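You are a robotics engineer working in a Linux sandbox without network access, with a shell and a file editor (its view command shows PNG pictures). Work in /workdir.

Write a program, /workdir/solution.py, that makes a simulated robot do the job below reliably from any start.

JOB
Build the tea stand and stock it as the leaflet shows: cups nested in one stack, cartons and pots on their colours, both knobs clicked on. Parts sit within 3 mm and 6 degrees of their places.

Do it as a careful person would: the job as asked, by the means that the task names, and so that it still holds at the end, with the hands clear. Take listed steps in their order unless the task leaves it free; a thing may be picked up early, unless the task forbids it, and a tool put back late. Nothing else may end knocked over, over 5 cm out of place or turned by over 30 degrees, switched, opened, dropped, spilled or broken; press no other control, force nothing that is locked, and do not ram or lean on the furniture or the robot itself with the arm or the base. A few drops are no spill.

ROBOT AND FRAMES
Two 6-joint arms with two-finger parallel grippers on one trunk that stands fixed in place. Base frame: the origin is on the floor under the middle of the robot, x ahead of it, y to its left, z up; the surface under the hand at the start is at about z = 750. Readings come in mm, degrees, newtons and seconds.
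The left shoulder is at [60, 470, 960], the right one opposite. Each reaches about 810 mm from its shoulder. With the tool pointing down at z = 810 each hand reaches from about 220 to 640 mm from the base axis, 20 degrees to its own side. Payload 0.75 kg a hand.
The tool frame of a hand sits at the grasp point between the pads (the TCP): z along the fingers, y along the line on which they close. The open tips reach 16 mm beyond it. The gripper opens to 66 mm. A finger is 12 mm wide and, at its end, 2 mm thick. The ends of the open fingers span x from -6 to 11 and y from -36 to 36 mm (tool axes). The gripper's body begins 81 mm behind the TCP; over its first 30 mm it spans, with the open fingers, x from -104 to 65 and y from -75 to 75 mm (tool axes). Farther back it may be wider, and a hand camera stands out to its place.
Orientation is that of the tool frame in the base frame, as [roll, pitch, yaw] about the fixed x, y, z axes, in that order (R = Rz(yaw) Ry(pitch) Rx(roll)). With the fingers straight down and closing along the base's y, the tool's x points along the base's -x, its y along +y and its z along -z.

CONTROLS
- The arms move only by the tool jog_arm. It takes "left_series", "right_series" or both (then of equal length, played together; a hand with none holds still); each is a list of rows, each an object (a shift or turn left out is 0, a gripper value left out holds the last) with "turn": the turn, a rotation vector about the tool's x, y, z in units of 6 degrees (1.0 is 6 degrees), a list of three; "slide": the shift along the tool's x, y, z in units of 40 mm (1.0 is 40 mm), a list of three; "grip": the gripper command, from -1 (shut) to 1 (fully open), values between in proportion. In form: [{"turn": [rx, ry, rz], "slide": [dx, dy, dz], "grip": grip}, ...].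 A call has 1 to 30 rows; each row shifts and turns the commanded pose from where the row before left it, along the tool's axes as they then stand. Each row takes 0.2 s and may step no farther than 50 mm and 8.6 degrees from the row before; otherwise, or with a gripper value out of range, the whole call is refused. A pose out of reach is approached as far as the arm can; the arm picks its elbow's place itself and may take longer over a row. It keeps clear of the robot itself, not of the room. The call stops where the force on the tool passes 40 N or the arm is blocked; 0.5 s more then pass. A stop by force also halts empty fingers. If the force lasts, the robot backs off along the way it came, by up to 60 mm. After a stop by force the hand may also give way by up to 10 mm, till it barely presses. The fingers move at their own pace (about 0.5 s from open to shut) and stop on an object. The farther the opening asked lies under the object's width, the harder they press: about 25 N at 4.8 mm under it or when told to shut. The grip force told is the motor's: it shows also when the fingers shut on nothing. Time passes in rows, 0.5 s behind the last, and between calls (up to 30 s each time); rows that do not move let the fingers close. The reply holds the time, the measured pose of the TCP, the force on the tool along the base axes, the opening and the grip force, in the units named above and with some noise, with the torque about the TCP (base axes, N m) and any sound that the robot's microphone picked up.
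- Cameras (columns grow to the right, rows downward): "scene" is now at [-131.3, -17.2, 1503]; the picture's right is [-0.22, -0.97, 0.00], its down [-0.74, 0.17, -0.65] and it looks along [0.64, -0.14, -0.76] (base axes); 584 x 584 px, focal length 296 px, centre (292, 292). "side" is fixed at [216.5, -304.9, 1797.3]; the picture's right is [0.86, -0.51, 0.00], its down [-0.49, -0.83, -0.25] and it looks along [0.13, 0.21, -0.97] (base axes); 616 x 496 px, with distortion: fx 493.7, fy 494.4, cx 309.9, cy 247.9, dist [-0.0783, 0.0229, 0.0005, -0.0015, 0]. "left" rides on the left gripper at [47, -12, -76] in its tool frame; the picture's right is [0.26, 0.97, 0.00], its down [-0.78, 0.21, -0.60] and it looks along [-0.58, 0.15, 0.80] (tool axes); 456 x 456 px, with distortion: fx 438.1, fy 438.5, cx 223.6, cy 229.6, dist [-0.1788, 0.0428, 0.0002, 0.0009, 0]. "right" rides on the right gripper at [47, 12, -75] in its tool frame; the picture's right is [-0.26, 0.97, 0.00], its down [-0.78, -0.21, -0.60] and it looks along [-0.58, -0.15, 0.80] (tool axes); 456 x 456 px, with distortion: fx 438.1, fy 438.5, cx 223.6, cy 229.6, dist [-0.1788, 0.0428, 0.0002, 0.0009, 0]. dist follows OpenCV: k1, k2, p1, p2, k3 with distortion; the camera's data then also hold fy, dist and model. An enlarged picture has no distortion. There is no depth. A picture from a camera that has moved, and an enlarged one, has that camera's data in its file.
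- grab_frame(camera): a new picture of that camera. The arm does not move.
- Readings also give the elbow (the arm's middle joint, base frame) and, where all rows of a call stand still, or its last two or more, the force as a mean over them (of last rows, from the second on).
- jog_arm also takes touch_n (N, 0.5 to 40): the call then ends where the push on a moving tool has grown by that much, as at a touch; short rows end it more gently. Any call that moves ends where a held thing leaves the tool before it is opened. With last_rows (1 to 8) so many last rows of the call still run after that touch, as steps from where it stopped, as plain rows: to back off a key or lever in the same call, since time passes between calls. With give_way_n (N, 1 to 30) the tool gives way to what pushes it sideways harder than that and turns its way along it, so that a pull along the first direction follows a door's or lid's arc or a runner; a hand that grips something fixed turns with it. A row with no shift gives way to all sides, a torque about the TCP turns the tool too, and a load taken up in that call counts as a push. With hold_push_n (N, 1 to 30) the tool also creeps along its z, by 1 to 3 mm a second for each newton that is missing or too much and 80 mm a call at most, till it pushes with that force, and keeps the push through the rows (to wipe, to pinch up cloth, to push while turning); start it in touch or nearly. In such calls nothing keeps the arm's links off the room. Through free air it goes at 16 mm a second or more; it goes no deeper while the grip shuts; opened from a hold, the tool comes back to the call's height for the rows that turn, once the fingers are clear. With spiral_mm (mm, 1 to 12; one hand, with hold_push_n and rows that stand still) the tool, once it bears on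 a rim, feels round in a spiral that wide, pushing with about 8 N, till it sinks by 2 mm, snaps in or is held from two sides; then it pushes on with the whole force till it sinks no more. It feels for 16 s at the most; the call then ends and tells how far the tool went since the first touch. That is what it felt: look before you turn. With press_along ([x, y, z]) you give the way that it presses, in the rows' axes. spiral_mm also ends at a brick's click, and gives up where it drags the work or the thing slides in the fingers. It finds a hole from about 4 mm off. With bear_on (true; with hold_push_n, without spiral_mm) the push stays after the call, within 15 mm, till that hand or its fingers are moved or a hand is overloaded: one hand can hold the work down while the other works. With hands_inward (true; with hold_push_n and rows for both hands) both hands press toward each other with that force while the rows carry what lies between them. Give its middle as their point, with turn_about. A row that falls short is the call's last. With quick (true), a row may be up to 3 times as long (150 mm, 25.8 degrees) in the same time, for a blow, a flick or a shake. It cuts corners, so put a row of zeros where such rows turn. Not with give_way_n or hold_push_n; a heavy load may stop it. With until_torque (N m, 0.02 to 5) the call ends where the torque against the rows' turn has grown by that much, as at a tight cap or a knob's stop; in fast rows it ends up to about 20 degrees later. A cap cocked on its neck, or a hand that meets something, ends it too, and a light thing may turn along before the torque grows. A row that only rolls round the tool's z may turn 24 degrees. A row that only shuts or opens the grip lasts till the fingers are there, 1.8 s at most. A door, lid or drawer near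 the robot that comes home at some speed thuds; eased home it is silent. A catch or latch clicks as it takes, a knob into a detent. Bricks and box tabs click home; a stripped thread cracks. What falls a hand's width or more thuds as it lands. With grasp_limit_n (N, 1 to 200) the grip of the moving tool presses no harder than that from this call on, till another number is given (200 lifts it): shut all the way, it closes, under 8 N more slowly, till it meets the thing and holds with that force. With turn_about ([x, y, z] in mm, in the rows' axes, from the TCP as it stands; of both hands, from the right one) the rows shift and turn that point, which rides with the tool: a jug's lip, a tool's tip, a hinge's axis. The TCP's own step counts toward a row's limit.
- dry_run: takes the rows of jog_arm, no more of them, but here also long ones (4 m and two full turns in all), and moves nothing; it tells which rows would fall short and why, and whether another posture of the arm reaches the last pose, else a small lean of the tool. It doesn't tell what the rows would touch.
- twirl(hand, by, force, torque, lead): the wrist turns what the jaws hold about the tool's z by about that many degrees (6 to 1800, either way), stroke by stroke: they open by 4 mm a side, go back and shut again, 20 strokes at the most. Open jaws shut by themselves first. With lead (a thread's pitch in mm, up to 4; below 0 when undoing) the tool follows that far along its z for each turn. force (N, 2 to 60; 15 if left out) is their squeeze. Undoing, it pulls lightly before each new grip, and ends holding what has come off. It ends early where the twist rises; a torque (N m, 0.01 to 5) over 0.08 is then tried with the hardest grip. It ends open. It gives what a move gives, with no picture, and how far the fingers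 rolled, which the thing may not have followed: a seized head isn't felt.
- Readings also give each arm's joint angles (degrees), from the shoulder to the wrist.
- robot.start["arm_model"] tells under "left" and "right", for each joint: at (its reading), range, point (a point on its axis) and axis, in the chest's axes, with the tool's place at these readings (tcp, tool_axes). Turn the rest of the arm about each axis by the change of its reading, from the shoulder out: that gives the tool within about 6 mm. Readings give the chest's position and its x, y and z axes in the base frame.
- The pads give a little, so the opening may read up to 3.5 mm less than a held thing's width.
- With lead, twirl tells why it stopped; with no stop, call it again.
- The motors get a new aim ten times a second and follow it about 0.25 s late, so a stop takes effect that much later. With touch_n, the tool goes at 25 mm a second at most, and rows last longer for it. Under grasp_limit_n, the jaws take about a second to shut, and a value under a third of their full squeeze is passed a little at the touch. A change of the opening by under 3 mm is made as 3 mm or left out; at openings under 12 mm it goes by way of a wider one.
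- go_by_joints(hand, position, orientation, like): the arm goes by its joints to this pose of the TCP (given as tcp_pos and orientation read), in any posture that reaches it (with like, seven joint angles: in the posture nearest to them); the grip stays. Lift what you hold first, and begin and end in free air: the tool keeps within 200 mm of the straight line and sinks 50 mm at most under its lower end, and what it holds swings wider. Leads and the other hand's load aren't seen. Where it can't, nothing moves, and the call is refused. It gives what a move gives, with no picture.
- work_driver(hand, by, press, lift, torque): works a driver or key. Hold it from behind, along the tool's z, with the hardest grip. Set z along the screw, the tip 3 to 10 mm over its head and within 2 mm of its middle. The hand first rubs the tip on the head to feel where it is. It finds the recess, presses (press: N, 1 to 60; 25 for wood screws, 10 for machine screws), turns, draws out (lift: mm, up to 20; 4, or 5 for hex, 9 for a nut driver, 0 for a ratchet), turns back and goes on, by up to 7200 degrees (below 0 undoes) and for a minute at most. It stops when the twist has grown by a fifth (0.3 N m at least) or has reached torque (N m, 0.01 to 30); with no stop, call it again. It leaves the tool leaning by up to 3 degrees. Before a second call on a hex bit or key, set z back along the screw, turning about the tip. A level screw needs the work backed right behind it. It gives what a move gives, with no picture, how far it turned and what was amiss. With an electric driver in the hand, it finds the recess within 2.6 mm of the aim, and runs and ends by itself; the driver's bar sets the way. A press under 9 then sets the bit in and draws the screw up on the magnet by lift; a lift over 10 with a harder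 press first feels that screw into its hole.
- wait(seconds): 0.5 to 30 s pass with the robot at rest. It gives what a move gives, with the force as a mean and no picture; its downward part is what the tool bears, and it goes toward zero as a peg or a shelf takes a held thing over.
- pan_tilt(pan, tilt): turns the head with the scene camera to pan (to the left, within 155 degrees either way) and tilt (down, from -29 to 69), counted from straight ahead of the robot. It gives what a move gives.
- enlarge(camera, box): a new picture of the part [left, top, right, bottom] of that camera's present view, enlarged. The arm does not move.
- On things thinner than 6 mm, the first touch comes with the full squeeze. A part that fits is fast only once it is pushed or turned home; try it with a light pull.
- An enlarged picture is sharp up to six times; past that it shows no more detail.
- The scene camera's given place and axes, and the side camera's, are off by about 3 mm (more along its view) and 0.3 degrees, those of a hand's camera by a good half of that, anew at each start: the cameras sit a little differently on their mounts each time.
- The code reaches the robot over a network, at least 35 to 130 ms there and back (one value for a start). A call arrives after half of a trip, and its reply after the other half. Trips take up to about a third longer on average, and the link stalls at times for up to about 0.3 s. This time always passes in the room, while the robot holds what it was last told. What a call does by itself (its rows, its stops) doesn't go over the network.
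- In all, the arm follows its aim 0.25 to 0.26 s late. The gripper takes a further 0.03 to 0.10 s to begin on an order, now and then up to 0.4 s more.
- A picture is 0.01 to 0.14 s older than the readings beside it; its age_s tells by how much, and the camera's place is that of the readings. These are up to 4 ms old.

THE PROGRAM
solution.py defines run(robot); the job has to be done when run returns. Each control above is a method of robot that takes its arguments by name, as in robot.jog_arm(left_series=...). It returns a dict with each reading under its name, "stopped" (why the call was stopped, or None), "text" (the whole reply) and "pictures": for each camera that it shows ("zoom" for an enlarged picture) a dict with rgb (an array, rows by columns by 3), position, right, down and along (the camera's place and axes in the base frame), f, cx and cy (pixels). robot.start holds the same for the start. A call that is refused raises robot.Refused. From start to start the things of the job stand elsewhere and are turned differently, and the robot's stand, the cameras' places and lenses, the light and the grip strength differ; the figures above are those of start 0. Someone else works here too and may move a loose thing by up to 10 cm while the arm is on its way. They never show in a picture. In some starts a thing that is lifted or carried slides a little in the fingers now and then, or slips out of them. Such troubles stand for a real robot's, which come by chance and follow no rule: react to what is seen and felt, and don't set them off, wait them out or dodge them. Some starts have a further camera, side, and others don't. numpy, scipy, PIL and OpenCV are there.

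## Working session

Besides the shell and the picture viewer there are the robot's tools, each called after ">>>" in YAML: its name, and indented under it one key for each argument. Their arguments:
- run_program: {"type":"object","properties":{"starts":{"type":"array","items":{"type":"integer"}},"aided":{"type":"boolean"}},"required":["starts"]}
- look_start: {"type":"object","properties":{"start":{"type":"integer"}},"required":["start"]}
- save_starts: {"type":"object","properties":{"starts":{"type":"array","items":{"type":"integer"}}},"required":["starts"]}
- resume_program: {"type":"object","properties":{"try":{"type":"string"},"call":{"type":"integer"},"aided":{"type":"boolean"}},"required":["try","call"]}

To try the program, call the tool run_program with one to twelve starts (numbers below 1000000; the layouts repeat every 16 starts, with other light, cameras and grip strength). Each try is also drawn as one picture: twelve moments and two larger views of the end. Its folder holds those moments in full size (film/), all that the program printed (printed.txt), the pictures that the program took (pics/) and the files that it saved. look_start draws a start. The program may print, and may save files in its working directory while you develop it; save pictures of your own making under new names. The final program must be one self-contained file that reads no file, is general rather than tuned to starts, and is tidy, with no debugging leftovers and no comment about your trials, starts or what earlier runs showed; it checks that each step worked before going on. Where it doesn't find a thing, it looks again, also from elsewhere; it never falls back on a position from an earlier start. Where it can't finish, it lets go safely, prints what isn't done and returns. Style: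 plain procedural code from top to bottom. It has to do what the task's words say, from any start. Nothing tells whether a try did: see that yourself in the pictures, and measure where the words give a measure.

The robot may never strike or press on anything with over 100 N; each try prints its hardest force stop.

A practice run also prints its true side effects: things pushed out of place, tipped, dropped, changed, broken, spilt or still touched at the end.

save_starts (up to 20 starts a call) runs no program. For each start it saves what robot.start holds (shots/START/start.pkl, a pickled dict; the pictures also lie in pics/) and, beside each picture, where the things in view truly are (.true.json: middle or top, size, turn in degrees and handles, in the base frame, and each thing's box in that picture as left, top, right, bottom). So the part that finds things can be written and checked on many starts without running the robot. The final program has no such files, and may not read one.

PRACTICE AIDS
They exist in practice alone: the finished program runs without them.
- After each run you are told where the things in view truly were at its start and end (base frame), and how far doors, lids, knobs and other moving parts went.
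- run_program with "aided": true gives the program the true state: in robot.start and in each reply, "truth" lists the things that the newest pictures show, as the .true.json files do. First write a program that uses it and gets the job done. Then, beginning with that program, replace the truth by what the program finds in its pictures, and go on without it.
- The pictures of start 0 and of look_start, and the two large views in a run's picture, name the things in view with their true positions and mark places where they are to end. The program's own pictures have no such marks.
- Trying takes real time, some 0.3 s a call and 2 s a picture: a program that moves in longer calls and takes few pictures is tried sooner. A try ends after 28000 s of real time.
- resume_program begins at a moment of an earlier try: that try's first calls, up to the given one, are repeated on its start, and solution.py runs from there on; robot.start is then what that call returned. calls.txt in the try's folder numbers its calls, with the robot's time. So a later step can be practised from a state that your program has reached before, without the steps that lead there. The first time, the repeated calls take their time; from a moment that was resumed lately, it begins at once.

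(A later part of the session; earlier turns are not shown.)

```bash
cd /workdir; cat src/45_path.py src/50_look.py
```

```text
# ---------------------------------------------------------------- room to move
# A relief holds the height of all that stands on the table, once for each margin by which that is widened.

def relief(without=None, floor=TABLE_Z):
    heights = np.full(RELIEF_CELLS, floor, np.float32)
    for thing in known_things():
        if thing is without or any(thing is arm["held"] for arm in ARMS.values()):
            continue
        T = where(thing)
        for solid in thing["shape"]["solids"]:
            corners = apply(T, solid["corners"])
            cells = (corners[:, :2] - RELIEF_CORNER) / RELIEF_PITCH
            low, high = (np.clip(np.round(c), 0, RELIEF_CELLS).astype(int) for c in (cells.min(0) - 1, cells.max(0) + 2))
            if (high <= low).any():
                continue
            inside = np.zeros(high - low, np.uint8)
            cv2.fillConvexPoly(inside, cv2.convexHull(np.round(16 * (cells - low)[:, ::-1]).astype(np.int32)), 1, shift=4)
            x, y = np.ogrid[low[0]:high[0], low[1]:high[1]]
            x, y = x * RELIEF_PITCH + RELIEF_CORNER[0] - T[0, 3], y * RELIEF_PITCH + RELIEF_CORNER[1] - T[1, 3]
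            top = np.full(inside.shape, corners[:, 2].max())
            for normal, offset in zip(solid["normals"] @ T[:3, :3].T, solid["offsets"]):
                if normal[2] > 0.3:
                    top = np.minimum(top, T[2, 3] + (offset - normal[0] * x - normal[1] * y) / normal[2])
            patch = heights[low[0]:high[0], low[1]:high[1]]
            np.maximum(patch, top * inside, out=patch, casting="unsafe")
    sizes = [2 * round(margin / RELIEF_PITCH) + 1 for margin in MARGINS]
    return np.dstack([cv2.dilate(heights, cv2.getStructuringElement(cv2.MORPH_ELLIPSE, (size, size))) for size in sizes])


def height_over(land, points):
    """For each margin, how far the lowest of the points is above the relief."""
    cells = np.clip(((points[:, :2] - RELIEF_CORNER) / RELIEF_PITCH + 0.5).astype(int), 0, np.subtract(RELIEF_CELLS, 1))
    return (points[:, 2:] - land[cells[:, 0], cells[:, 1]]).min(0)


def room(land, points):
    """The gap that the points keep to all things, here and on the way straight up, as far as the largest margin."""
    return np.minimum(height_over(land, points), MARGINS).max()


def finger_points(opening):
    return np.vstack([skin(body) + (0, side * opening / 2, 0) for body, side in zip(FINGER_SHAPES, (1, -1))])


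def arm_points(arm, q):
    """Points of the palm and the forearm in a posture."""
    _, _, housing, _, tool = (arm["stand"]["T"] @ link for link in links(arm, q))
    return np.vstack([apply(tool, skin(arm["palm"]["shape"], 7)), apply(housing, skin(FOREARM, 14))])


def carried_points(arm):
    """Points of the fingers and of what they hold, in the tool's axes."""
    held = arm["held"]
    load = [apply(inverse(where(arm["tool"])) @ where(held), skin(held["shape"]))] if held else []
    return np.vstack([finger_points(arm["opening"])] + load)


def raised(arm, q, height):
    """The posture with the tool that much higher, and drawn toward the shoulder if it would be out of reach."""
    T = shifted(links(arm, q)[-1], height * UP)
    upper, fore, hand = arm["lengths"]
    wrist = T[:3, 3] - hand * T[:3, 2]
    reach_squared = upper ** 2 + fore ** 2 + 2 * upper * fore * np.cos(np.radians(min(q[2], LOW_JOINTS[2] + 6)))
    T[:2, 3] -= wrist[:2] * max(0, 1 - np.sqrt(max(reach_squared - wrist[2] ** 2, 1)) / norm(wrist[:2]))
    return solve_joints(arm, T)


def postures_between(a, b):
    count = int(np.ceil(max(abs(b - a) @ (0.5, 0.5, 0.3, 0.2, 0.2, 0.15), 1)))
    return list(np.linspace(a, b, count + 1)[1:])


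def route(arm, goal, land):
    """Three legs of postures, up, across and down, that lead to the goal with the most room."""
    carried, start, found = carried_points(arm), arm["q"], []
    for height, extra in itertools.product((0, 30, 60, 100, 150, 200), (0, 80)):
        level = max(tool_at(arm, q)[2, 3] for q in (start, goal)) + height
        first, last = (raised(arm, q, min(level - tool_at(arm, q)[2, 3], 2 * height)) for q in (start, goal))
        first, last = (q if np.isfinite(strain(arm, q)) else end for q, end in ((first, start), (last, goal)))
        middle = raised(arm, (first + last) / 2, extra)
        if not np.isfinite(strain(arm, middle)):
            middle = (first + last) / 2
        legs = [postures_between(start, first), postures_between(first, middle) + postures_between(middle, last),
                postures_between(last, goal)]
        gaps = [[height_over(land, np.vstack([arm_points(arm, q), apply(tool_at(arm, q), carried)])) for q in leg[::2]]
                for leg in legs]
        lack = max(SAFE_HEIGHT - min(gap[-1] for gap in gaps[1]), 0) + 10 * max(-min(gap[0] for gap in gaps[0] + gaps[2]), 0)
        found.append((lack, legs))
        if lack == 0:
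            break
    return min(found, key=lambda item: item[0])[1]


def travel(arm, goal):
    """Takes the tool over all things to a true pose. Returns whether it got there."""
    q, land = joints_for(arm, goal), relief(floor=STATE["floor"])
    arm["free"] = []
    for _ in range(3):
        for leg in route(arm, q, land):
            aims = [shifted(aim_for(arm, posture), SAG * UP) for posture in leg]
            if norm(difference(arm["aim"], aims[-1])) > 4 and jog(arm, aims[(len(aims) - 1) % 3::3], 36):
                break
        miss = difference(where(arm["tool"]), goal)
        if norm(miss[:3]) < 20 and norm(miss[3:]) < 6:
            return True
        arm["aim"] = shifted(arm["reading"], SAG * UP)
    return False


def viewpoint(arm, eye, target):
    """An easy pose of the tool that has its camera at or near the eye, looking at the target."""
    land, found = relief(floor=STATE["floor"]), []
    homeward = unit((arm["stand"]["T"][:3, 3] - eye) * (1, 1, 0))
    for pull, roll in itertools.product(range(0, 250, 40), range(0, 360, 15)):
        position = eye + pull * homeward
        T = tool_pose(position, target - position, (0.1, 1, 0)) @ flat(0, 0, 0, roll) @ inverse(arm["camera"]["T"])
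        q = joints_for(arm, T)
        found.append((strain(arm, q) + pull / 100 + (q[3] / 150) ** 2 + (q[5] / 150) ** 2, T, q))
    for cost, T, q in sorted(found, key=lambda item: item[0]):
        points = np.vstack([arm_points(arm, q), apply(T, carried_points(arm))])
        if np.isfinite(cost) and height_over(land, points)[-1] > SAFE_HEIGHT:
            return T
    return None


# ---------------------------------------------------------------- looking

def take(camera, points=None):
    """A view of a camera: the whole picture, or enlarged so that it just shows the given points."""
    eye, wide = (STATE["scene"] if camera == "scene" else ARMS[camera]["camera"]), STATE["wide"][camera]
    size = np.array(wide["rgb"].shape[1::-1])
    if points is not None:
        X = apply(inverse(where(eye)), points)
        pixels = project(wide, X[X[:, 2] > 20])
    if points is None or not len(pixels) or np.ptp(pixels, axis=0).max() > 0.8 * size.min():
        picture = STATE["robot"].grab_frame(camera=camera)["pictures"][camera]
    else:
        half = max(np.ptp(pixels, axis=0).max() / 2, size.min() / 11.5)
        middle = np.clip((pixels.min(0) + pixels.max(0)) / 2, half, size - half)
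        box = np.r_[np.ceil(middle - half), np.floor(middle + half)].astype(int).tolist()
        picture = STATE["robot"].enlarge(camera=camera, box=box)["pictures"]["zoom"]
    if camera == "scene":
        eye["on"]["T"] = stated_pose(picture)
    else:
        note_reading(ARMS[camera], stated_pose(picture) @ inverse(ARMS[camera]["mount"]))
    return dict(picture, frame=eye, camera=camera, robot=[body for arm in ARMS.values() for body in bodies_of(arm)])


def frozen(view):
    """A view that stays of use after the robot has moved on."""
    tray = THINGS["tray"]
    return dict(view, frame=frame(inverse(where(tray)) @ where(view["frame"]), tray),
                robot=[frame(where(body), shape=body["shape"]) for body in view["robot"]])


def around(T, x, y, z):
    """The corners of a box in the axes of a pose."""
    return apply(T, list(itertools.product(x, y, z)))


def observe(views, things=None):
    """Fits the known things and the arms to views taken together, unless the fit turns out a bad one."""
    things = known_things() if things is None else things
    for thing in things:
        loosen(thing, (0.08, 0.08, 0.03, 0.02, 0.02, 0.03))
    fingers = [finger for view in views if view["camera"] in ARMS and "dist" in view for finger in ARMS[view["camera"]]["fingers"]]
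    memory = remember()
    groups = fit(views, things + fingers)
    judged = [g for g in groups if g["thing"]["slot"] is not None]
    bad = [view for view in views if agreement(judged, view=view)[0] < 0.35]
    if bad:
        restore(memory)
        rest = [view for view in views if not any(view is b for b in bad)]
        return observe(rest, things) if rest else []
    return groups


# ---------------------------------------------------------------- finding things anywhere on the table

def likeness(logs, colours):
    """How well log colours fit expected ones, from 0 to 1, whatever the shading."""
    gap = logs - colours
    shade, slack = gap.mean(-1), 0.09 + 0.35 * colours.std(-1)
    return np.exp(-0.5 * (3 * gap.var(-1) / slack ** 2 + (np.maximum(abs(shade) - 0.3, 0) / 0.3) ** 2))


def explain(view, thing=None):
    """Adds coarse cells to a view: their log colours without the cast, how far known things explain them, and their depth.

    With a thing, only the cells that show this newly found thing are renewed."""
    C, things = where(view["frame"]), known_things()
    if thing is None:
        logs = np.log(cv2.resize(view["rgb"], None, fx=1 / CELL, fy=1 / CELL, interpolation=cv2.INTER_AREA) + np.float32(DARK))
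        pixels = (np.mgrid[:logs.shape[0], :logs.shape[1]][::-1].reshape(2, -1).T + 0.5) * CELL
        view["rays"] = sight(view, pixels) @ C[:3, :3].T
    depth, owner, colour = cast([(b["shape"], where(b)) for b in ([thing] if thing else things + view["robot"])], C[:3, 3], view["rays"])
    if thing is None:
        gap = logs.reshape(-1, 3) - colour
        teal = np.isfinite(gap[:, 0]) & (colour @ (-1, 0, 1) > 0.25)
        casts = [np.median(gap[part], axis=0) for part in (teal, np.isfinite(gap[:, 0]) & ~teal) if part.sum() > 100]
        view["logs"] = logs - np.float32(np.mean(casts, axis=0) if casts else 0)
        robot = (owner >= len(things)).reshape(logs.shape[:2]).astype(np.uint8)
        view["depth"] = np.where(cv2.dilate(robot, np.ones((5, 5))), 0, depth.reshape(robot.shape)).astype(np.float32)
        explained = np.nan_to_num(likeness(view["logs"], colour.reshape(logs.shape)), nan=0.7)
        view["explained"] = cv2.dilate(explained.astype(np.float32), np.ones((2, 2)))
    else:
        nearer = depth.reshape(view["depth"].shape) < view["depth"]
        view["depth"][nearer] = depth[nearer.ravel()]
        view["explained"][nearer] = 1


def evidence(view, body):
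    """For each cell, how much it speaks for an unknown thing of this shape's colours (up to 1) or against it."""
    match = np.max([likeness(view["logs"], np.log(np.multiply(c, 0.8) + DARK)) for c in body["colours"]], axis=0)
    return ((0.15 + 0.85 * match) * (1 - view["explained"]) - 0.3 * (1 - match) * view["explained"]).astype(np.float32)


def candidates(thing, views, resting, yaws, pitch=4.0):
    """Poses on the tray's plane at which a thing would fill unexplained patches of its colour, with their scores."""
    xs, ys = np.arange(-520, 520, pitch), np.arange(-250, 220, pitch)
    tray, body = where(THINGS["tray"]), thing["shape"]
    levels = np.linspace(0, min(apply(resting, body["corners"])[:, 2].max(), body["height"]), 9)[1::2]
    reach = np.arange(-int(body["radius"] / pitch) - 4, int(body["radius"] / pitch) + 5) * pitch
    grid = apply(tray, np.stack(np.meshgrid(xs, ys, levels), -1).reshape(-1, 3))
    total, seen = np.zeros((2, len(ys), len(xs) * len(levels)), np.float32)
    for view in views:
        X = apply(inverse(where(view["frame"])), grid).astype(np.float32)
        X[:, 2] = np.maximum(X[:, 2], 1)
        pixels = project(view, X).reshape(len(ys), -1, 2)
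        weight = (read_pixels(view["depth"], pixels / CELL) > norm(X, axis=1).reshape(seen.shape) - 8) & in_picture(view, pixels)
        total += weight * read_pixels(evidence(view, body), pixels / CELL)
        seen += weight
    layers = (total / (seen + 0.5)).reshape(len(ys), len(xs), -1)
    scores = np.zeros((len(yaws), len(ys), len(xs)))
    for (turned, yaw), (layer, z) in itertools.product(enumerate(yaws), enumerate(levels)):
        gap = distance_to(body, flat(0, 0, 0, yaw) @ resting, np.dstack(np.meshgrid(reach, reach, z)).reshape(-1, 3))
        inside, outside = gap < 1, (gap > 5) & (gap < 13)
        for image, area, weight in ((layers[..., layer], inside, 1), (np.maximum(layers[..., layer], 0), outside, -0.7)):
            kernel = area.reshape(len(reach), -1) / max(area.sum(), 1)
            scores[turned] += weight * cv2.filter2D(image, -1, kernel) / len(levels)
    best, turned = scores.max(0), scores.argmax(0)
    found = []
    for row, column in np.argwhere((best == cv2.dilate(best, np.ones((7, 7)))) & (best > 0.08)):
        x, y = xs[column], ys[row]
        floor = 0 if abs(x) < 372 and -190 < y < 130 else TABLE_Z - TRAY_Z
        found.append((best[row, column], tray @ flat(x, y, floor, yaws[turned[row, column]]) @ resting))
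    return sorted(found, key=lambda item: -item[0])


def try_pose(thing, T, sigmas, views):
    """Fits a thing from a guessed pose. Returns the share of its edges that the views then show, and their number."""
    put(thing, T, THINGS["tray"], sigmas)
    thing["known"] = True
    return agreement(fit(views, [thing]), thing)


def find(thing, views):
    """Looks in explained views for a thing that stands anywhere on the table. Returns whether it is known now."""
    thing["known"] = False
    yaws = [0] if thing["shape"]["round"] else np.arange(0, 180, 12)
    memory, best, merit = remember(), None, 0.0
    for score, T in candidates(thing, views, np.eye(4), yaws)[:4]:
        if score > merit:
            share, count = try_pose(thing, T, (5, 5, 0.5, 0.2, 0.2, 0.2 if thing["shape"]["round"] else 8), views)
            if share > 0.45 and count > 8 and score * share > merit:
                best, merit = remember(), score * share
            restore(memory)
    if best:
        restore(best)
        for view in views:
            explain(view, thing)
    return thing["known"]


# ---------------------------------------------------------------- the first survey

def tray_in(view):
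    """The pose of the tray by the outline of its colour, or None."""
    logs = np.log(cv2.GaussianBlur(view["rgb"], (0, 0), 1) + np.float32(DARK))
    teal = (logs[..., 1] - logs[..., 0] > 0.25) & (logs[..., 2] - logs[..., 0] > 0.25) & (abs(logs[..., 2] - logs[..., 1]) < 0.35)
    teal = cv2.morphologyEx(teal.astype(np.uint8), cv2.MORPH_OPEN, np.ones((2, 2)), anchor=(0, 0))
    C = where(view["frame"])
    rays = sight(view, np.argwhere(teal)[:, ::-1] + 1.5) @ C[:3, :3].T
    rays = rays[rays[:, 2] < -0.1]
    points = (C[:2, 3] + rays[:, :2] * ((TRAY_Z + 3 - C[2, 3]) / rays[:, 2:])).astype(np.float32)
    for radius in (520, 450, 420) if len(points) > 200 else ():
        centre = np.percentile(points, (3, 97), axis=0).mean(0)
        points = points[norm(points - centre, axis=1) < radius]
        middle, (width, depth), angle = cv2.minAreaRect(points)
        if abs(max(width, depth) - 744) < 50 and abs(min(width, depth) - 320) < 50:
            return flat(*middle, TRAY_Z, (angle if width > depth else angle + 90) % 180 - 180) @ pose((0, 30, 0))
    return None


def table_views():
    """Three enlarged views of the scene camera that cover the tray and the table round it."""
    tray = where(THINGS["tray"])
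    return [take("scene", around(tray, (x - 150, x + 150), (-270, 160), (0, 60))) for x in (-270, 0, 270)]


def set_up_things():
    tray = THINGS["tray"] = frame(np.eye(4), None, np.ones(6), shape=SHAPES["tray"], kind="tray", name="tray", known=False)
    for name, kind, _ in PARTS:
        THINGS[name] = frame(np.eye(4), tray, np.ones(6), shape=SHAPES[kind], kind=kind, name=name, known=False, done=False)


def find_kit():
    """Finds the tray, and the wooden parts in their holders. Returns the views of the table, if it has."""
    tray, base = THINGS["tray"], THINGS["base"]
    for head in (None, (0, 50), (-25, 50), (25, 50)):
        if head:
            note_reply(STATE["robot"].pan_tilt(pan=head[0], tilt=head[1]))
        T = tray_in(take("scene"))
        if T is None:
            continue
        put(tray, T, None, (8, 8, 0.1, 0.02, 0.02, 1.2))
        tray["known"] = True
        holders = [THINGS[name] for name, _, home in PARTS if home is not None]
        for name, _, home in PARTS:
            if home is not None:
                put(THINGS[name], T @ home, tray, (0.8, 0.4, 0.1, 0.4, 0.05, 0.15))
                THINGS[name]["known"] = True
        views = table_views()
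        if agreement(observe(views, holders))[0] < 0.5:
            continue
        memory, outcomes = remember(), []
        for yaw in (0, 180):
            share, count = try_pose(base, where(tray) @ flat(0, 0, 0, yaw), (15, 8, 0.1, 0.03, 0.03, 2.5), views)
            outcomes.append((share * count, share, remember()))
            restore(memory)
        _, share, memory = max(outcomes, key=lambda outcome: outcome[0])
        restore(memory)
        if share > 0.5:
            return views
    return []
```

```bash
cd /workdir; cat src/60_plan.py src/70_handle.py
```

```text
# ---------------------------------------------------------------- grasps
# A spot is where the middle of the pads lies on a thing: x, y, z, the turn and the roll of the line on which the
# fingers close, the width that they meet, and how little that hold is liked.

def spots_of(kind):
    if kind == "wall":
        return [(x, 0, 42, 0, 0, 6, (x / 70) ** 2) for x in (0, -22, 22, -68, 68, -95, 95)]
    if kind == "divider":
        return [(x, 0, z, 0, 0, 6, (x / 70) ** 2 + cost) for x in (0, -16, 16, -32, 32, -45, 45) for z, cost in ((50, 0), (57, 0.5))]
    if kind == "panel":
        places = ((0, 118), (12, 116), (23, 98), (34, 78), (44, 58))
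        return [(side * x, 0, z, 0, 0, 6, (x / 70) ** 2) for x, z in places for side in (1, -1) if x or side > 0]
    if kind == "rail":
        return [(x, 0, z, 0, roll, 24 * np.cos(np.radians(roll)) + 10 * abs(np.sin(np.radians(roll))), (x / 60) ** 2 + (roll / 25) ** 2)
                for x in (0, -25, 25, -50, 50, -75, 75, -100, 100) for roll, z in ((0, 9), (-22, 6), (22, 6), (-34, 6), (34, 6))]
    if kind in CARTONS:
        spots = [(0, y, z, 90, 0, 56, abs(y) / 15 + cost) for y in (0, -4, 4) for z, cost in ((63, 0), (69, 0.3), (73, 1))]
        return spots + [(x, 0, 63, 0, 0, 22, (x / 30) ** 2) for x in (0, -14, 14)]
    if kind in POTS:
        return [(0, 0, 56, 0, 0, 34, 0), (0, 0, 63, 0, 0, 34, 0.4)]
    return [(0, 0, 53, 0, 0, 59, 0)] if kind == "cup" else [(0, 0, 11, 0, 0, 20, 0)]


def grasps_of(kind):
    """All poses of the tool, in a thing's axes, that hold it with the palm clear of it."""
    body = SHAPES[kind]
    if "grasps" not in body:
        body["grasps"] = []
        palms = np.vstack([skin(arm["palm"]["shape"])[::3] for arm in ARMS.values()])
        for (x, y, z, yaw, roll, width, cost), lean in itertools.product(spots_of(kind), np.arange(-67.5, 68, 7.5)):
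            T = flat(x, y, z, yaw) @ pose(rotation=turn((roll, 0, 0)) @ turn((0, lean + 180, 0))) @ pose(-PAD)
            if distance_to(body, np.eye(4), apply(T, palms)).min() > 8:
                depth = body["high"][2] - apply(T, finger_points(width))[:, 2].min()
                body["grasps"].append(dict(T=T, width=width, opening=min(width + 18, 66), depth=depth,
                                           cost=cost + 0.6 * (lean / 60) ** 2))
    return body["grasps"]


def twins(thing, T):
    """The poses in which a thing looks the same as in T."""
    return np.array([T @ flat(0, 0, 0, yaw) for yaw in range(0, 360, 15 if thing["shape"]["round"] else 180)])


# ---------------------------------------------------------------- choosing arms and grasps
# A site is one end of a transfer for one arm: it knows the tool's poses for each grasp and each twin of the thing's pose.

def entry_height(thing, T, land):
    """How far above its place a thing is clear of all that stands near."""
    return 10 - min(height_over(land, apply(T, skin(thing["shape"])))[2], 0)


def site(arm, thing, T, land, grasps, taking):
    places = twins(thing, T)
    poses = places[None] @ np.array([grasp["T"] for grasp in grasps])[:, None]
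    above = poses.copy()
    above[..., 2, 3] += HOVER + (np.array([[grasp["depth"]] for grasp in grasps]) if taking else entry_height(thing, T, land) - 10)
    q = joints_for(arm, poses)
    bounds = strain(arm, q) + strain(arm, joints_for(arm, above)) + 0.2 * (q[..., 3] / 150) ** 2 + 0.2 * (q[..., 5] / 150) ** 2
    return dict(arm=arm, land=land, grasps=grasps, places=places, poses=poses, q=q, bounds=bounds, taking=taking, rated={})


def rate(end, index):
    """The cost of a grasp at a site, with the room that it leaves, and the twin pose for which that holds."""
    if index not in end["rated"]:
        grasp, best = end["grasps"][index], (np.inf, None)
        fingers = finger_points(grasp["opening"] if end["taking"] else min(grasp["width"] + RELEASE, 66))
        for twin in np.argsort(end["bounds"][index]):
            if end["bounds"][index, twin] >= best[0]:
                break
            finger_room = room(end["land"], apply(end["poses"][index, twin], fingers))
            arm_room = room(end["land"], arm_points(end["arm"], end["q"][index, twin])) if finger_room > 1 else 0
            if arm_room > 4:
                cost = end["bounds"][index, twin] + 3 / finger_room + 12 / arm_room - 15 / MARGINS[-1]
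                best = min(best, (cost, end["places"][twin]), key=lambda item: item[0])
        end["rated"][index] = best
    return end["rated"][index]


def best_grasps(ends, count=1, limit=np.inf):
    """The best grasps that serve at all these sites, as (cost, index) pairs."""
    grasps = ends[0]["grasps"]
    bounds = np.array([grasp["cost"] for grasp in grasps]) + sum(end["bounds"].min(1) for end in ends)
    found = []
    for index in np.argsort(bounds):
        if bounds[index] >= (found[-1][0] if len(found) == count else limit):
            break
        cost = grasps[index]["cost"]
        for end in ends:
            cost = cost + rate(end, index)[0] if cost < limit else np.inf
        if cost < limit:
            found = sorted(found + [(cost, index)])[:count]
    return found


def transfer(cost, source, target, index):
    return dict(cost=cost, arm=source["arm"], grasp=source["grasps"][index], start=rate(source, index)[1], end=rate(target, index)[1])


def free_places(thing, land):
    """Poses on the tray or the table in which a thing would stand well apart from all others."""
    tray, places = where(THINGS["tray"]), []
    if thing["kind"] in PLATES + ("rail",):
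        spans = [flat(x, y, 10 if thing["kind"] == "rail" else 0) for x in ((-20, 0, 20) if thing["kind"] == "rail" else (-110, 110)) for y in (-145.7, -92.8)]
        places = [tray @ T for T in spans if height_over(land, apply(tray @ T, skin(thing["shape"])))[2] > -10.5]
        if thing["kind"] in PLATES:
            return places
    foot = skin(thing["shape"])[skin(thing["shape"])[:, 2] < 12]
    for x, y, yaw in itertools.product(range(-540, 541, 45), range(-160, 121, 40), (0,) if thing["shape"]["round"] else range(0, 180, 30)):
        local = flat(x, y, 0 if abs(x) < 372 else TABLE_Z - TRAY_Z, yaw)
        points = apply(local, foot)
        if abs(points[:, 0]).max() < 600 and points[:, 1].min() > -205 and height_over(land, apply(tray, points))[-1] > -1:
            places.append(tray @ local)
    return places


def plan_relay(thing, sources, targets, land):
    """The first of two transfers, by way of a free place, or None."""
    firsts, seconds = ([(end, best_grasps([end], 14)) for end in ends] for ends in (sources, targets))
    found = []
    for T in free_places(thing, land):
        halves = [[(end, [index for _, index in good], np.array([cost for cost, _ in good]),
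                    site(end["arm"], thing, T, land, [end["grasps"][index] for _, index in good], not end["taking"]))
                   for end, good in ends if good] for ends in (firsts, seconds)]
        if all(halves):
            found.append((sum(min((costs + stop["bounds"].min(1)).min() for _, _, costs, stop in half) for half in halves), halves))
    best = dict(cost=np.inf)
    for bound, halves in sorted(found, key=lambda item: item[0])[:40]:
        if bound < best["cost"]:
            first, second = (min(((cost + rate(stop, k)[0], end, indices[k], rate(stop, k)[1]) for end, indices, costs, stop in half
                                  for k, cost in enumerate(costs)), key=lambda item: item[0]) for half in halves)
            if first[0] + second[0] < best["cost"]:
                _, end, index, place = first
                best = dict(cost=first[0] + second[0], arm=end["arm"], grasp=end["grasps"][index], start=rate(end, index)[1], end=place)
    return best if "arm" in best else None


def sites_for(thing, goal):
    land, grasps = relief(without=thing), grasps_of(thing["kind"])
    return land, *([site(arm, thing, T, land, grasps, T is not goal) for arm in ARMS.values()] for T in (where(thing), goal))


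def plan_direct(sources, targets):
    found = [transfer(cost, *ends, index) for ends in zip(sources, targets) for cost, index in best_grasps(ends)]
    return min(found, key=lambda plan: plan["cost"], default=None)


# ---------------------------------------------------------------- fine moves
# The joints' friction is steady only while they keep turning one way. So the tool comes down to its goal without
# ever rising, and the light wrist makes up for what it strays to the side.

def look(arm, points):
    """Corrects what is believed, from the hand's own camera and from enlarged views of the points by the other two."""
    cameras = ["scene"] + ([other(arm)["name"]] if other(arm)["resting"] else [])
    return observe([take(camera, points) for camera in cameras] + [take(arm["name"])])


def surroundings(thing, T, margin=25):
    low, high = thing["shape"]["low"] - margin, thing["shape"]["high"] + margin
    return around(T, *zip(low, high))


def slack(arm):
    """How far the tool is above its aim: some millimetres when it has come down freely, and more where it presses."""
    return arm["reading"][2, 3] - arm["aim"][2, 3]


def push(arm):
    """By how many millimetres the slack exceeds that of a free descent."""
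    return slack(arm) - min(max(arm["free"][-4:] + [SLACK_DOWN - 1.5] + [SLACK_DOWN + 2] * (len(arm["free"]) < 2)), SLACK_DOWN + 3)


def vertical(arm, height):
    """The turns of the joints that raise or lower the tool, with what their friction first takes up."""
    tool = where(arm["tool"])
    sunk = np.clip((slack(arm) - SLACK_UP) / (SLACK_DOWN - SLACK_UP), 0, 1)
    way = np.clip(joints_toward(arm, shifted(tool, np.sign(height) * UP)) / 0.04, -1, 1)
    backlash = sunk if height > 0 else max(0.75 - sunk, 0)
    return joints_toward(arm, shifted(tool, height * UP)) + backlash * FRICTION * way


def sideways(arm, point, shift, yaw):
    """The turns of the joints, those of the wrist above all, that shift a point of the tool and turn it about the vertical."""
    tool, gear = where(arm["tool"]), arm["flange"]["gear"]
    fine = shift * min(1, 2.5 / max(norm(shift), 1e-6))
    J = np.vstack([tool[:3, :3] @ (gear[:3] + np.radians(np.cross(gear[3:].T, point)).T), tool[2, :3] @ gear[3:]])
    return AGILITY * (J.T @ np.linalg.solve(J * AGILITY @ J.T, np.r_[fine, yaw])) + joints_toward(arm, shifted(tool, shift - fine))


def align(arm, goal, tolerance):
    """Turns the tool as in the goal and brings it over the goal, at its present height."""
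    for _ in range(4):
        tool = where(arm["tool"])
        over = shifted(goal, (tool[2, 3] - goal[2, 3]) * UP)
        miss = difference(tool, over)
        if norm(miss[3:]) < tolerance and norm(miss[:3]) < 2.5:
            break
        turn_joints(arm, joints_toward(arm, over))
    arm["free"] = []


def descend(arm, point, goal, least=3.0, press=5.0, leeway=0.0, exact=np.inf):
    """Lowers the tool in ever smaller steps till a point of it is as in the goal pose, and as exactly as asked.

    Returns False where it comes to bear on something."""
    last, waits = None, 0
    for _ in range(45):
        tool = where(arm["tool"])
        error = apply(goal, point) - apply(tool, point)
        aside = error * (1, 1, 0) * max(0, 1 - leeway / max(norm(error[:2]), 1e-6))
        down = error[2] < -0.6
        if not down and norm(aside) < exact + 0.06 * waits:
            return True
        waits += not down
        yaw = turn_vector(goal[:3, :3] @ tool[:3, :3].T)[2]
        drop = max(error[2], min(-least, 0.45 * error[2]), -30) if down else 0
        shift = (0.55 if drop < -5 else 0.75) * aside + (0 if last is None else 0.2 * (aside - last))
        by = sideways(arm, point, shift, 0.5 * np.sign(yaw) * max(abs(yaw) - 0.08 - leeway / 2, 0))
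        last = aside
        if turn_joints(arm, by + (vertical(arm, min(drop, -1.3)) if down else 0)):
            return False
        if down and apply(where(arm["tool"]), point)[2] - apply(tool, point)[2] < min(0.7 * drop, -0.9) and push(arm) < press:
            arm["free"].append(slack(arm))
        elif push(arm) > press:
            return False
    return False


def rise(arm, height):
    """Lifts the tool straight up by about that much, or as far as the arm reaches."""
    top = where(arm["tool"])[2, 3] + height
    for _ in range(4):
        lack = top - where(arm["tool"])[2, 3]
        if lack < 3:
            break
        by = joints_toward(arm, tool_at(arm, raised(arm, arm["q"], lack + max(slack(arm) - SLACK_DOWN, 0)))) + vertical(arm, 0.01)
        turn_joints(arm, by, 10)
    arm["free"] = []


def relax(arm):
    """Takes the push out of the arm, so that the hand does not sink."""
    if slack(arm) > SLACK_DOWN:
        turn_joints(arm, joints_toward(arm, shifted(where(arm["tool"]), (slack(arm) - SLACK_DOWN + 2) * UP)))


# ---------------------------------------------------------------- taking hold and letting go

def holds(arm):
    return arm["held"] is not None and arm["opening"] > arm["grasp"]["width"] - (11 if arm["grasp"]["width"] > 12 else 4.2)


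def attach(arm, thing, grasp):
    """Lets a thing ride with the hand that has shut on it, squared up between the pads."""
    T = inverse(where(arm["tool"])) @ where(thing)
    nominal = inverse(grasp["T"])
    pad = apply(inverse(T), PAD)
    if not thing["shape"]["round"]:
        R = turn(np.degrees(np.cross(T[:3, :3] @ nominal[1, :3], (0, 1, 0)))) @ T[:3, :3]
        T = pose(PAD - R @ pad, R)
    T[1, 3] -= apply(T, apply(grasp["T"], PAD))[1]
    put(arm["grip"], where(arm["tool"]), arm["tool"], (0.8, 0.25, 0.8, 0.5, 1.0, 0.5))
    put(thing, where(arm["tool"]) @ T, arm["grip"], np.full(6, 0.05))
    arm.update(held=thing, grasp=grasp)


def let_go(arm, carrier):
    thing = arm["held"]
    relax(arm)
    put(thing, where(thing), carrier, (0.8, 0.8, 0.8, 1, 1, 0.5))
    arm["held"] = None
    set_opening(arm, arm["grasp"]["width"] + RELEASE)
    rise(arm, arm["grasp"]["depth"] + 15)


def pick(arm, thing, plan):
    """Takes a thing from where it stands. Returns whether the hand holds it."""
    grasp = plan["grasp"]
    put(thing, plan["start"], thing["on"], (1.2, 1.2, 0.3, 0.3, 0.3, 0.1 if thing["shape"]["round"] else 1.2))
    arm["resting"] = False
    set_opening(arm, grasp["opening"])
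    if not travel(arm, shifted(where(thing) @ grasp["T"], (grasp["depth"] + HOVER) * UP)):
        return False
    for height in (grasp["depth"] + 4, 0):
        if agreement(look(arm, surroundings(thing, where(thing))), thing)[0] < 0.4:
            thing["known"] = False
            rise(arm, 50)
            return False
        if height:
            align(arm, where(thing) @ grasp["T"], 1.0)
        if not descend(arm, PAD, shifted(where(thing) @ grasp["T"], height * UP), exact=1.0):
            rise(arm, grasp["depth"] + HOVER)
            return False
    set_opening(arm, 0, grasp_limit_n=SQUEEZE.get(thing["kind"], 200))
    attach(arm, thing, grasp)
    rise(arm, 25)
    return holds(arm)


# ---------------------------------------------------------------- putting things in their places
# A place is a frame with "gates": the heights above it at which the thing has to be exactly over it.

def hand_pose(arm, T):
    """The pose of the tool that brings what it holds to T."""
    return T @ inverse(where(arm["held"])) @ where(arm["tool"])


def lower_held(arm, place, offset, **options):
    """Lowers the foot of what the hand holds to a point in the axes of its place."""
    foot = (inverse(where(arm["tool"])) @ where(arm["held"]))[:3, 3]
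    return descend(arm, foot, hand_pose(arm, where(place) @ pose(offset)), **options)


def height_in(thing, place):
    return where(thing)[2, 3] - where(place)[2, 3]


def look_held(arm, place, touched=False):
    """Looks at what the hand holds and at its place. Returns whether it is still seen in the hand."""
    thing = arm["held"]
    loosen(arm["grip"], (0.5, 0.1, 0.5, 0.2, 0.7, 0.2))
    if touched:
        loosen(arm["grip"], (1, 0.3, 1, 0.5, 2, 0.3))
        loosen(THINGS["base"], (1.5, 1.5, 0, 0, 0, 0.5))
    points = np.vstack([surroundings(thing, T) for T in (where(place), where(thing))])
    return holds(arm) and agreement(look(arm, points), thing)[0] > 0.35


def enter(arm, place, aside):
    """Lowers what the hand holds through the gates of its place till it is down or bears on something."""
    for number, gate in enumerate(place["gates"]):
        leeway = 0.4 * number
        if height_in(arm["held"], place) > gate + 15:
            if not lower_held(arm, place, (*aside, gate + 9), leeway=leeway) or not look_held(arm, place):
                return
        if height_in(arm["held"], place) > gate - 2:
            if not (lower_held(arm, place, (*aside, gate + 2), least=1.5, press=3, leeway=leeway, exact=0.5)
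                    and lower_held(arm, place, (*aside, gate - 2.5), least=1.5, press=3, leeway=leeway)):
                return
    lower_held(arm, place, (0, 0, place["drop"] - 1), least=2.5, press=4, leeway=1.2)


def seat(arm, place):
    """Takes what the hand holds to its place. Returns whether it is seen to be down in it."""
    thing = arm["held"]
    clear = max(entry_height(thing, where(place), relief()) - 10, place["gates"][0])
    if not travel(arm, hand_pose(arm, shifted(where(place), (clear + HOVER) * UP))) or not look_held(arm, place):
        return False
    for aside in PECKS:
        if height_in(thing, place) > clear + 12:
            align(arm, hand_pose(arm, where(place)), 0.5)
            if clear > place["gates"][0] + 10:
                lower_held(arm, place, (0, 0, clear + 3), exact=1.0)
        enter(arm, place, aside)
        relax(arm)
        if not look_held(arm, place, True):
            return False
        height, turned = height_in(thing, place), norm(difference(where(place), where(thing))[3:5])
        if height < place["drop"] + 1.6 and turned < 3:
            return True
        gate = min([gate for gate in place["gates"] if gate > height - 5], default=height)
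        rise(arm, (gate + 9 if turned < 2 else clear + HOVER) - height)
        if not look_held(arm, place):
            return False
    return False
```

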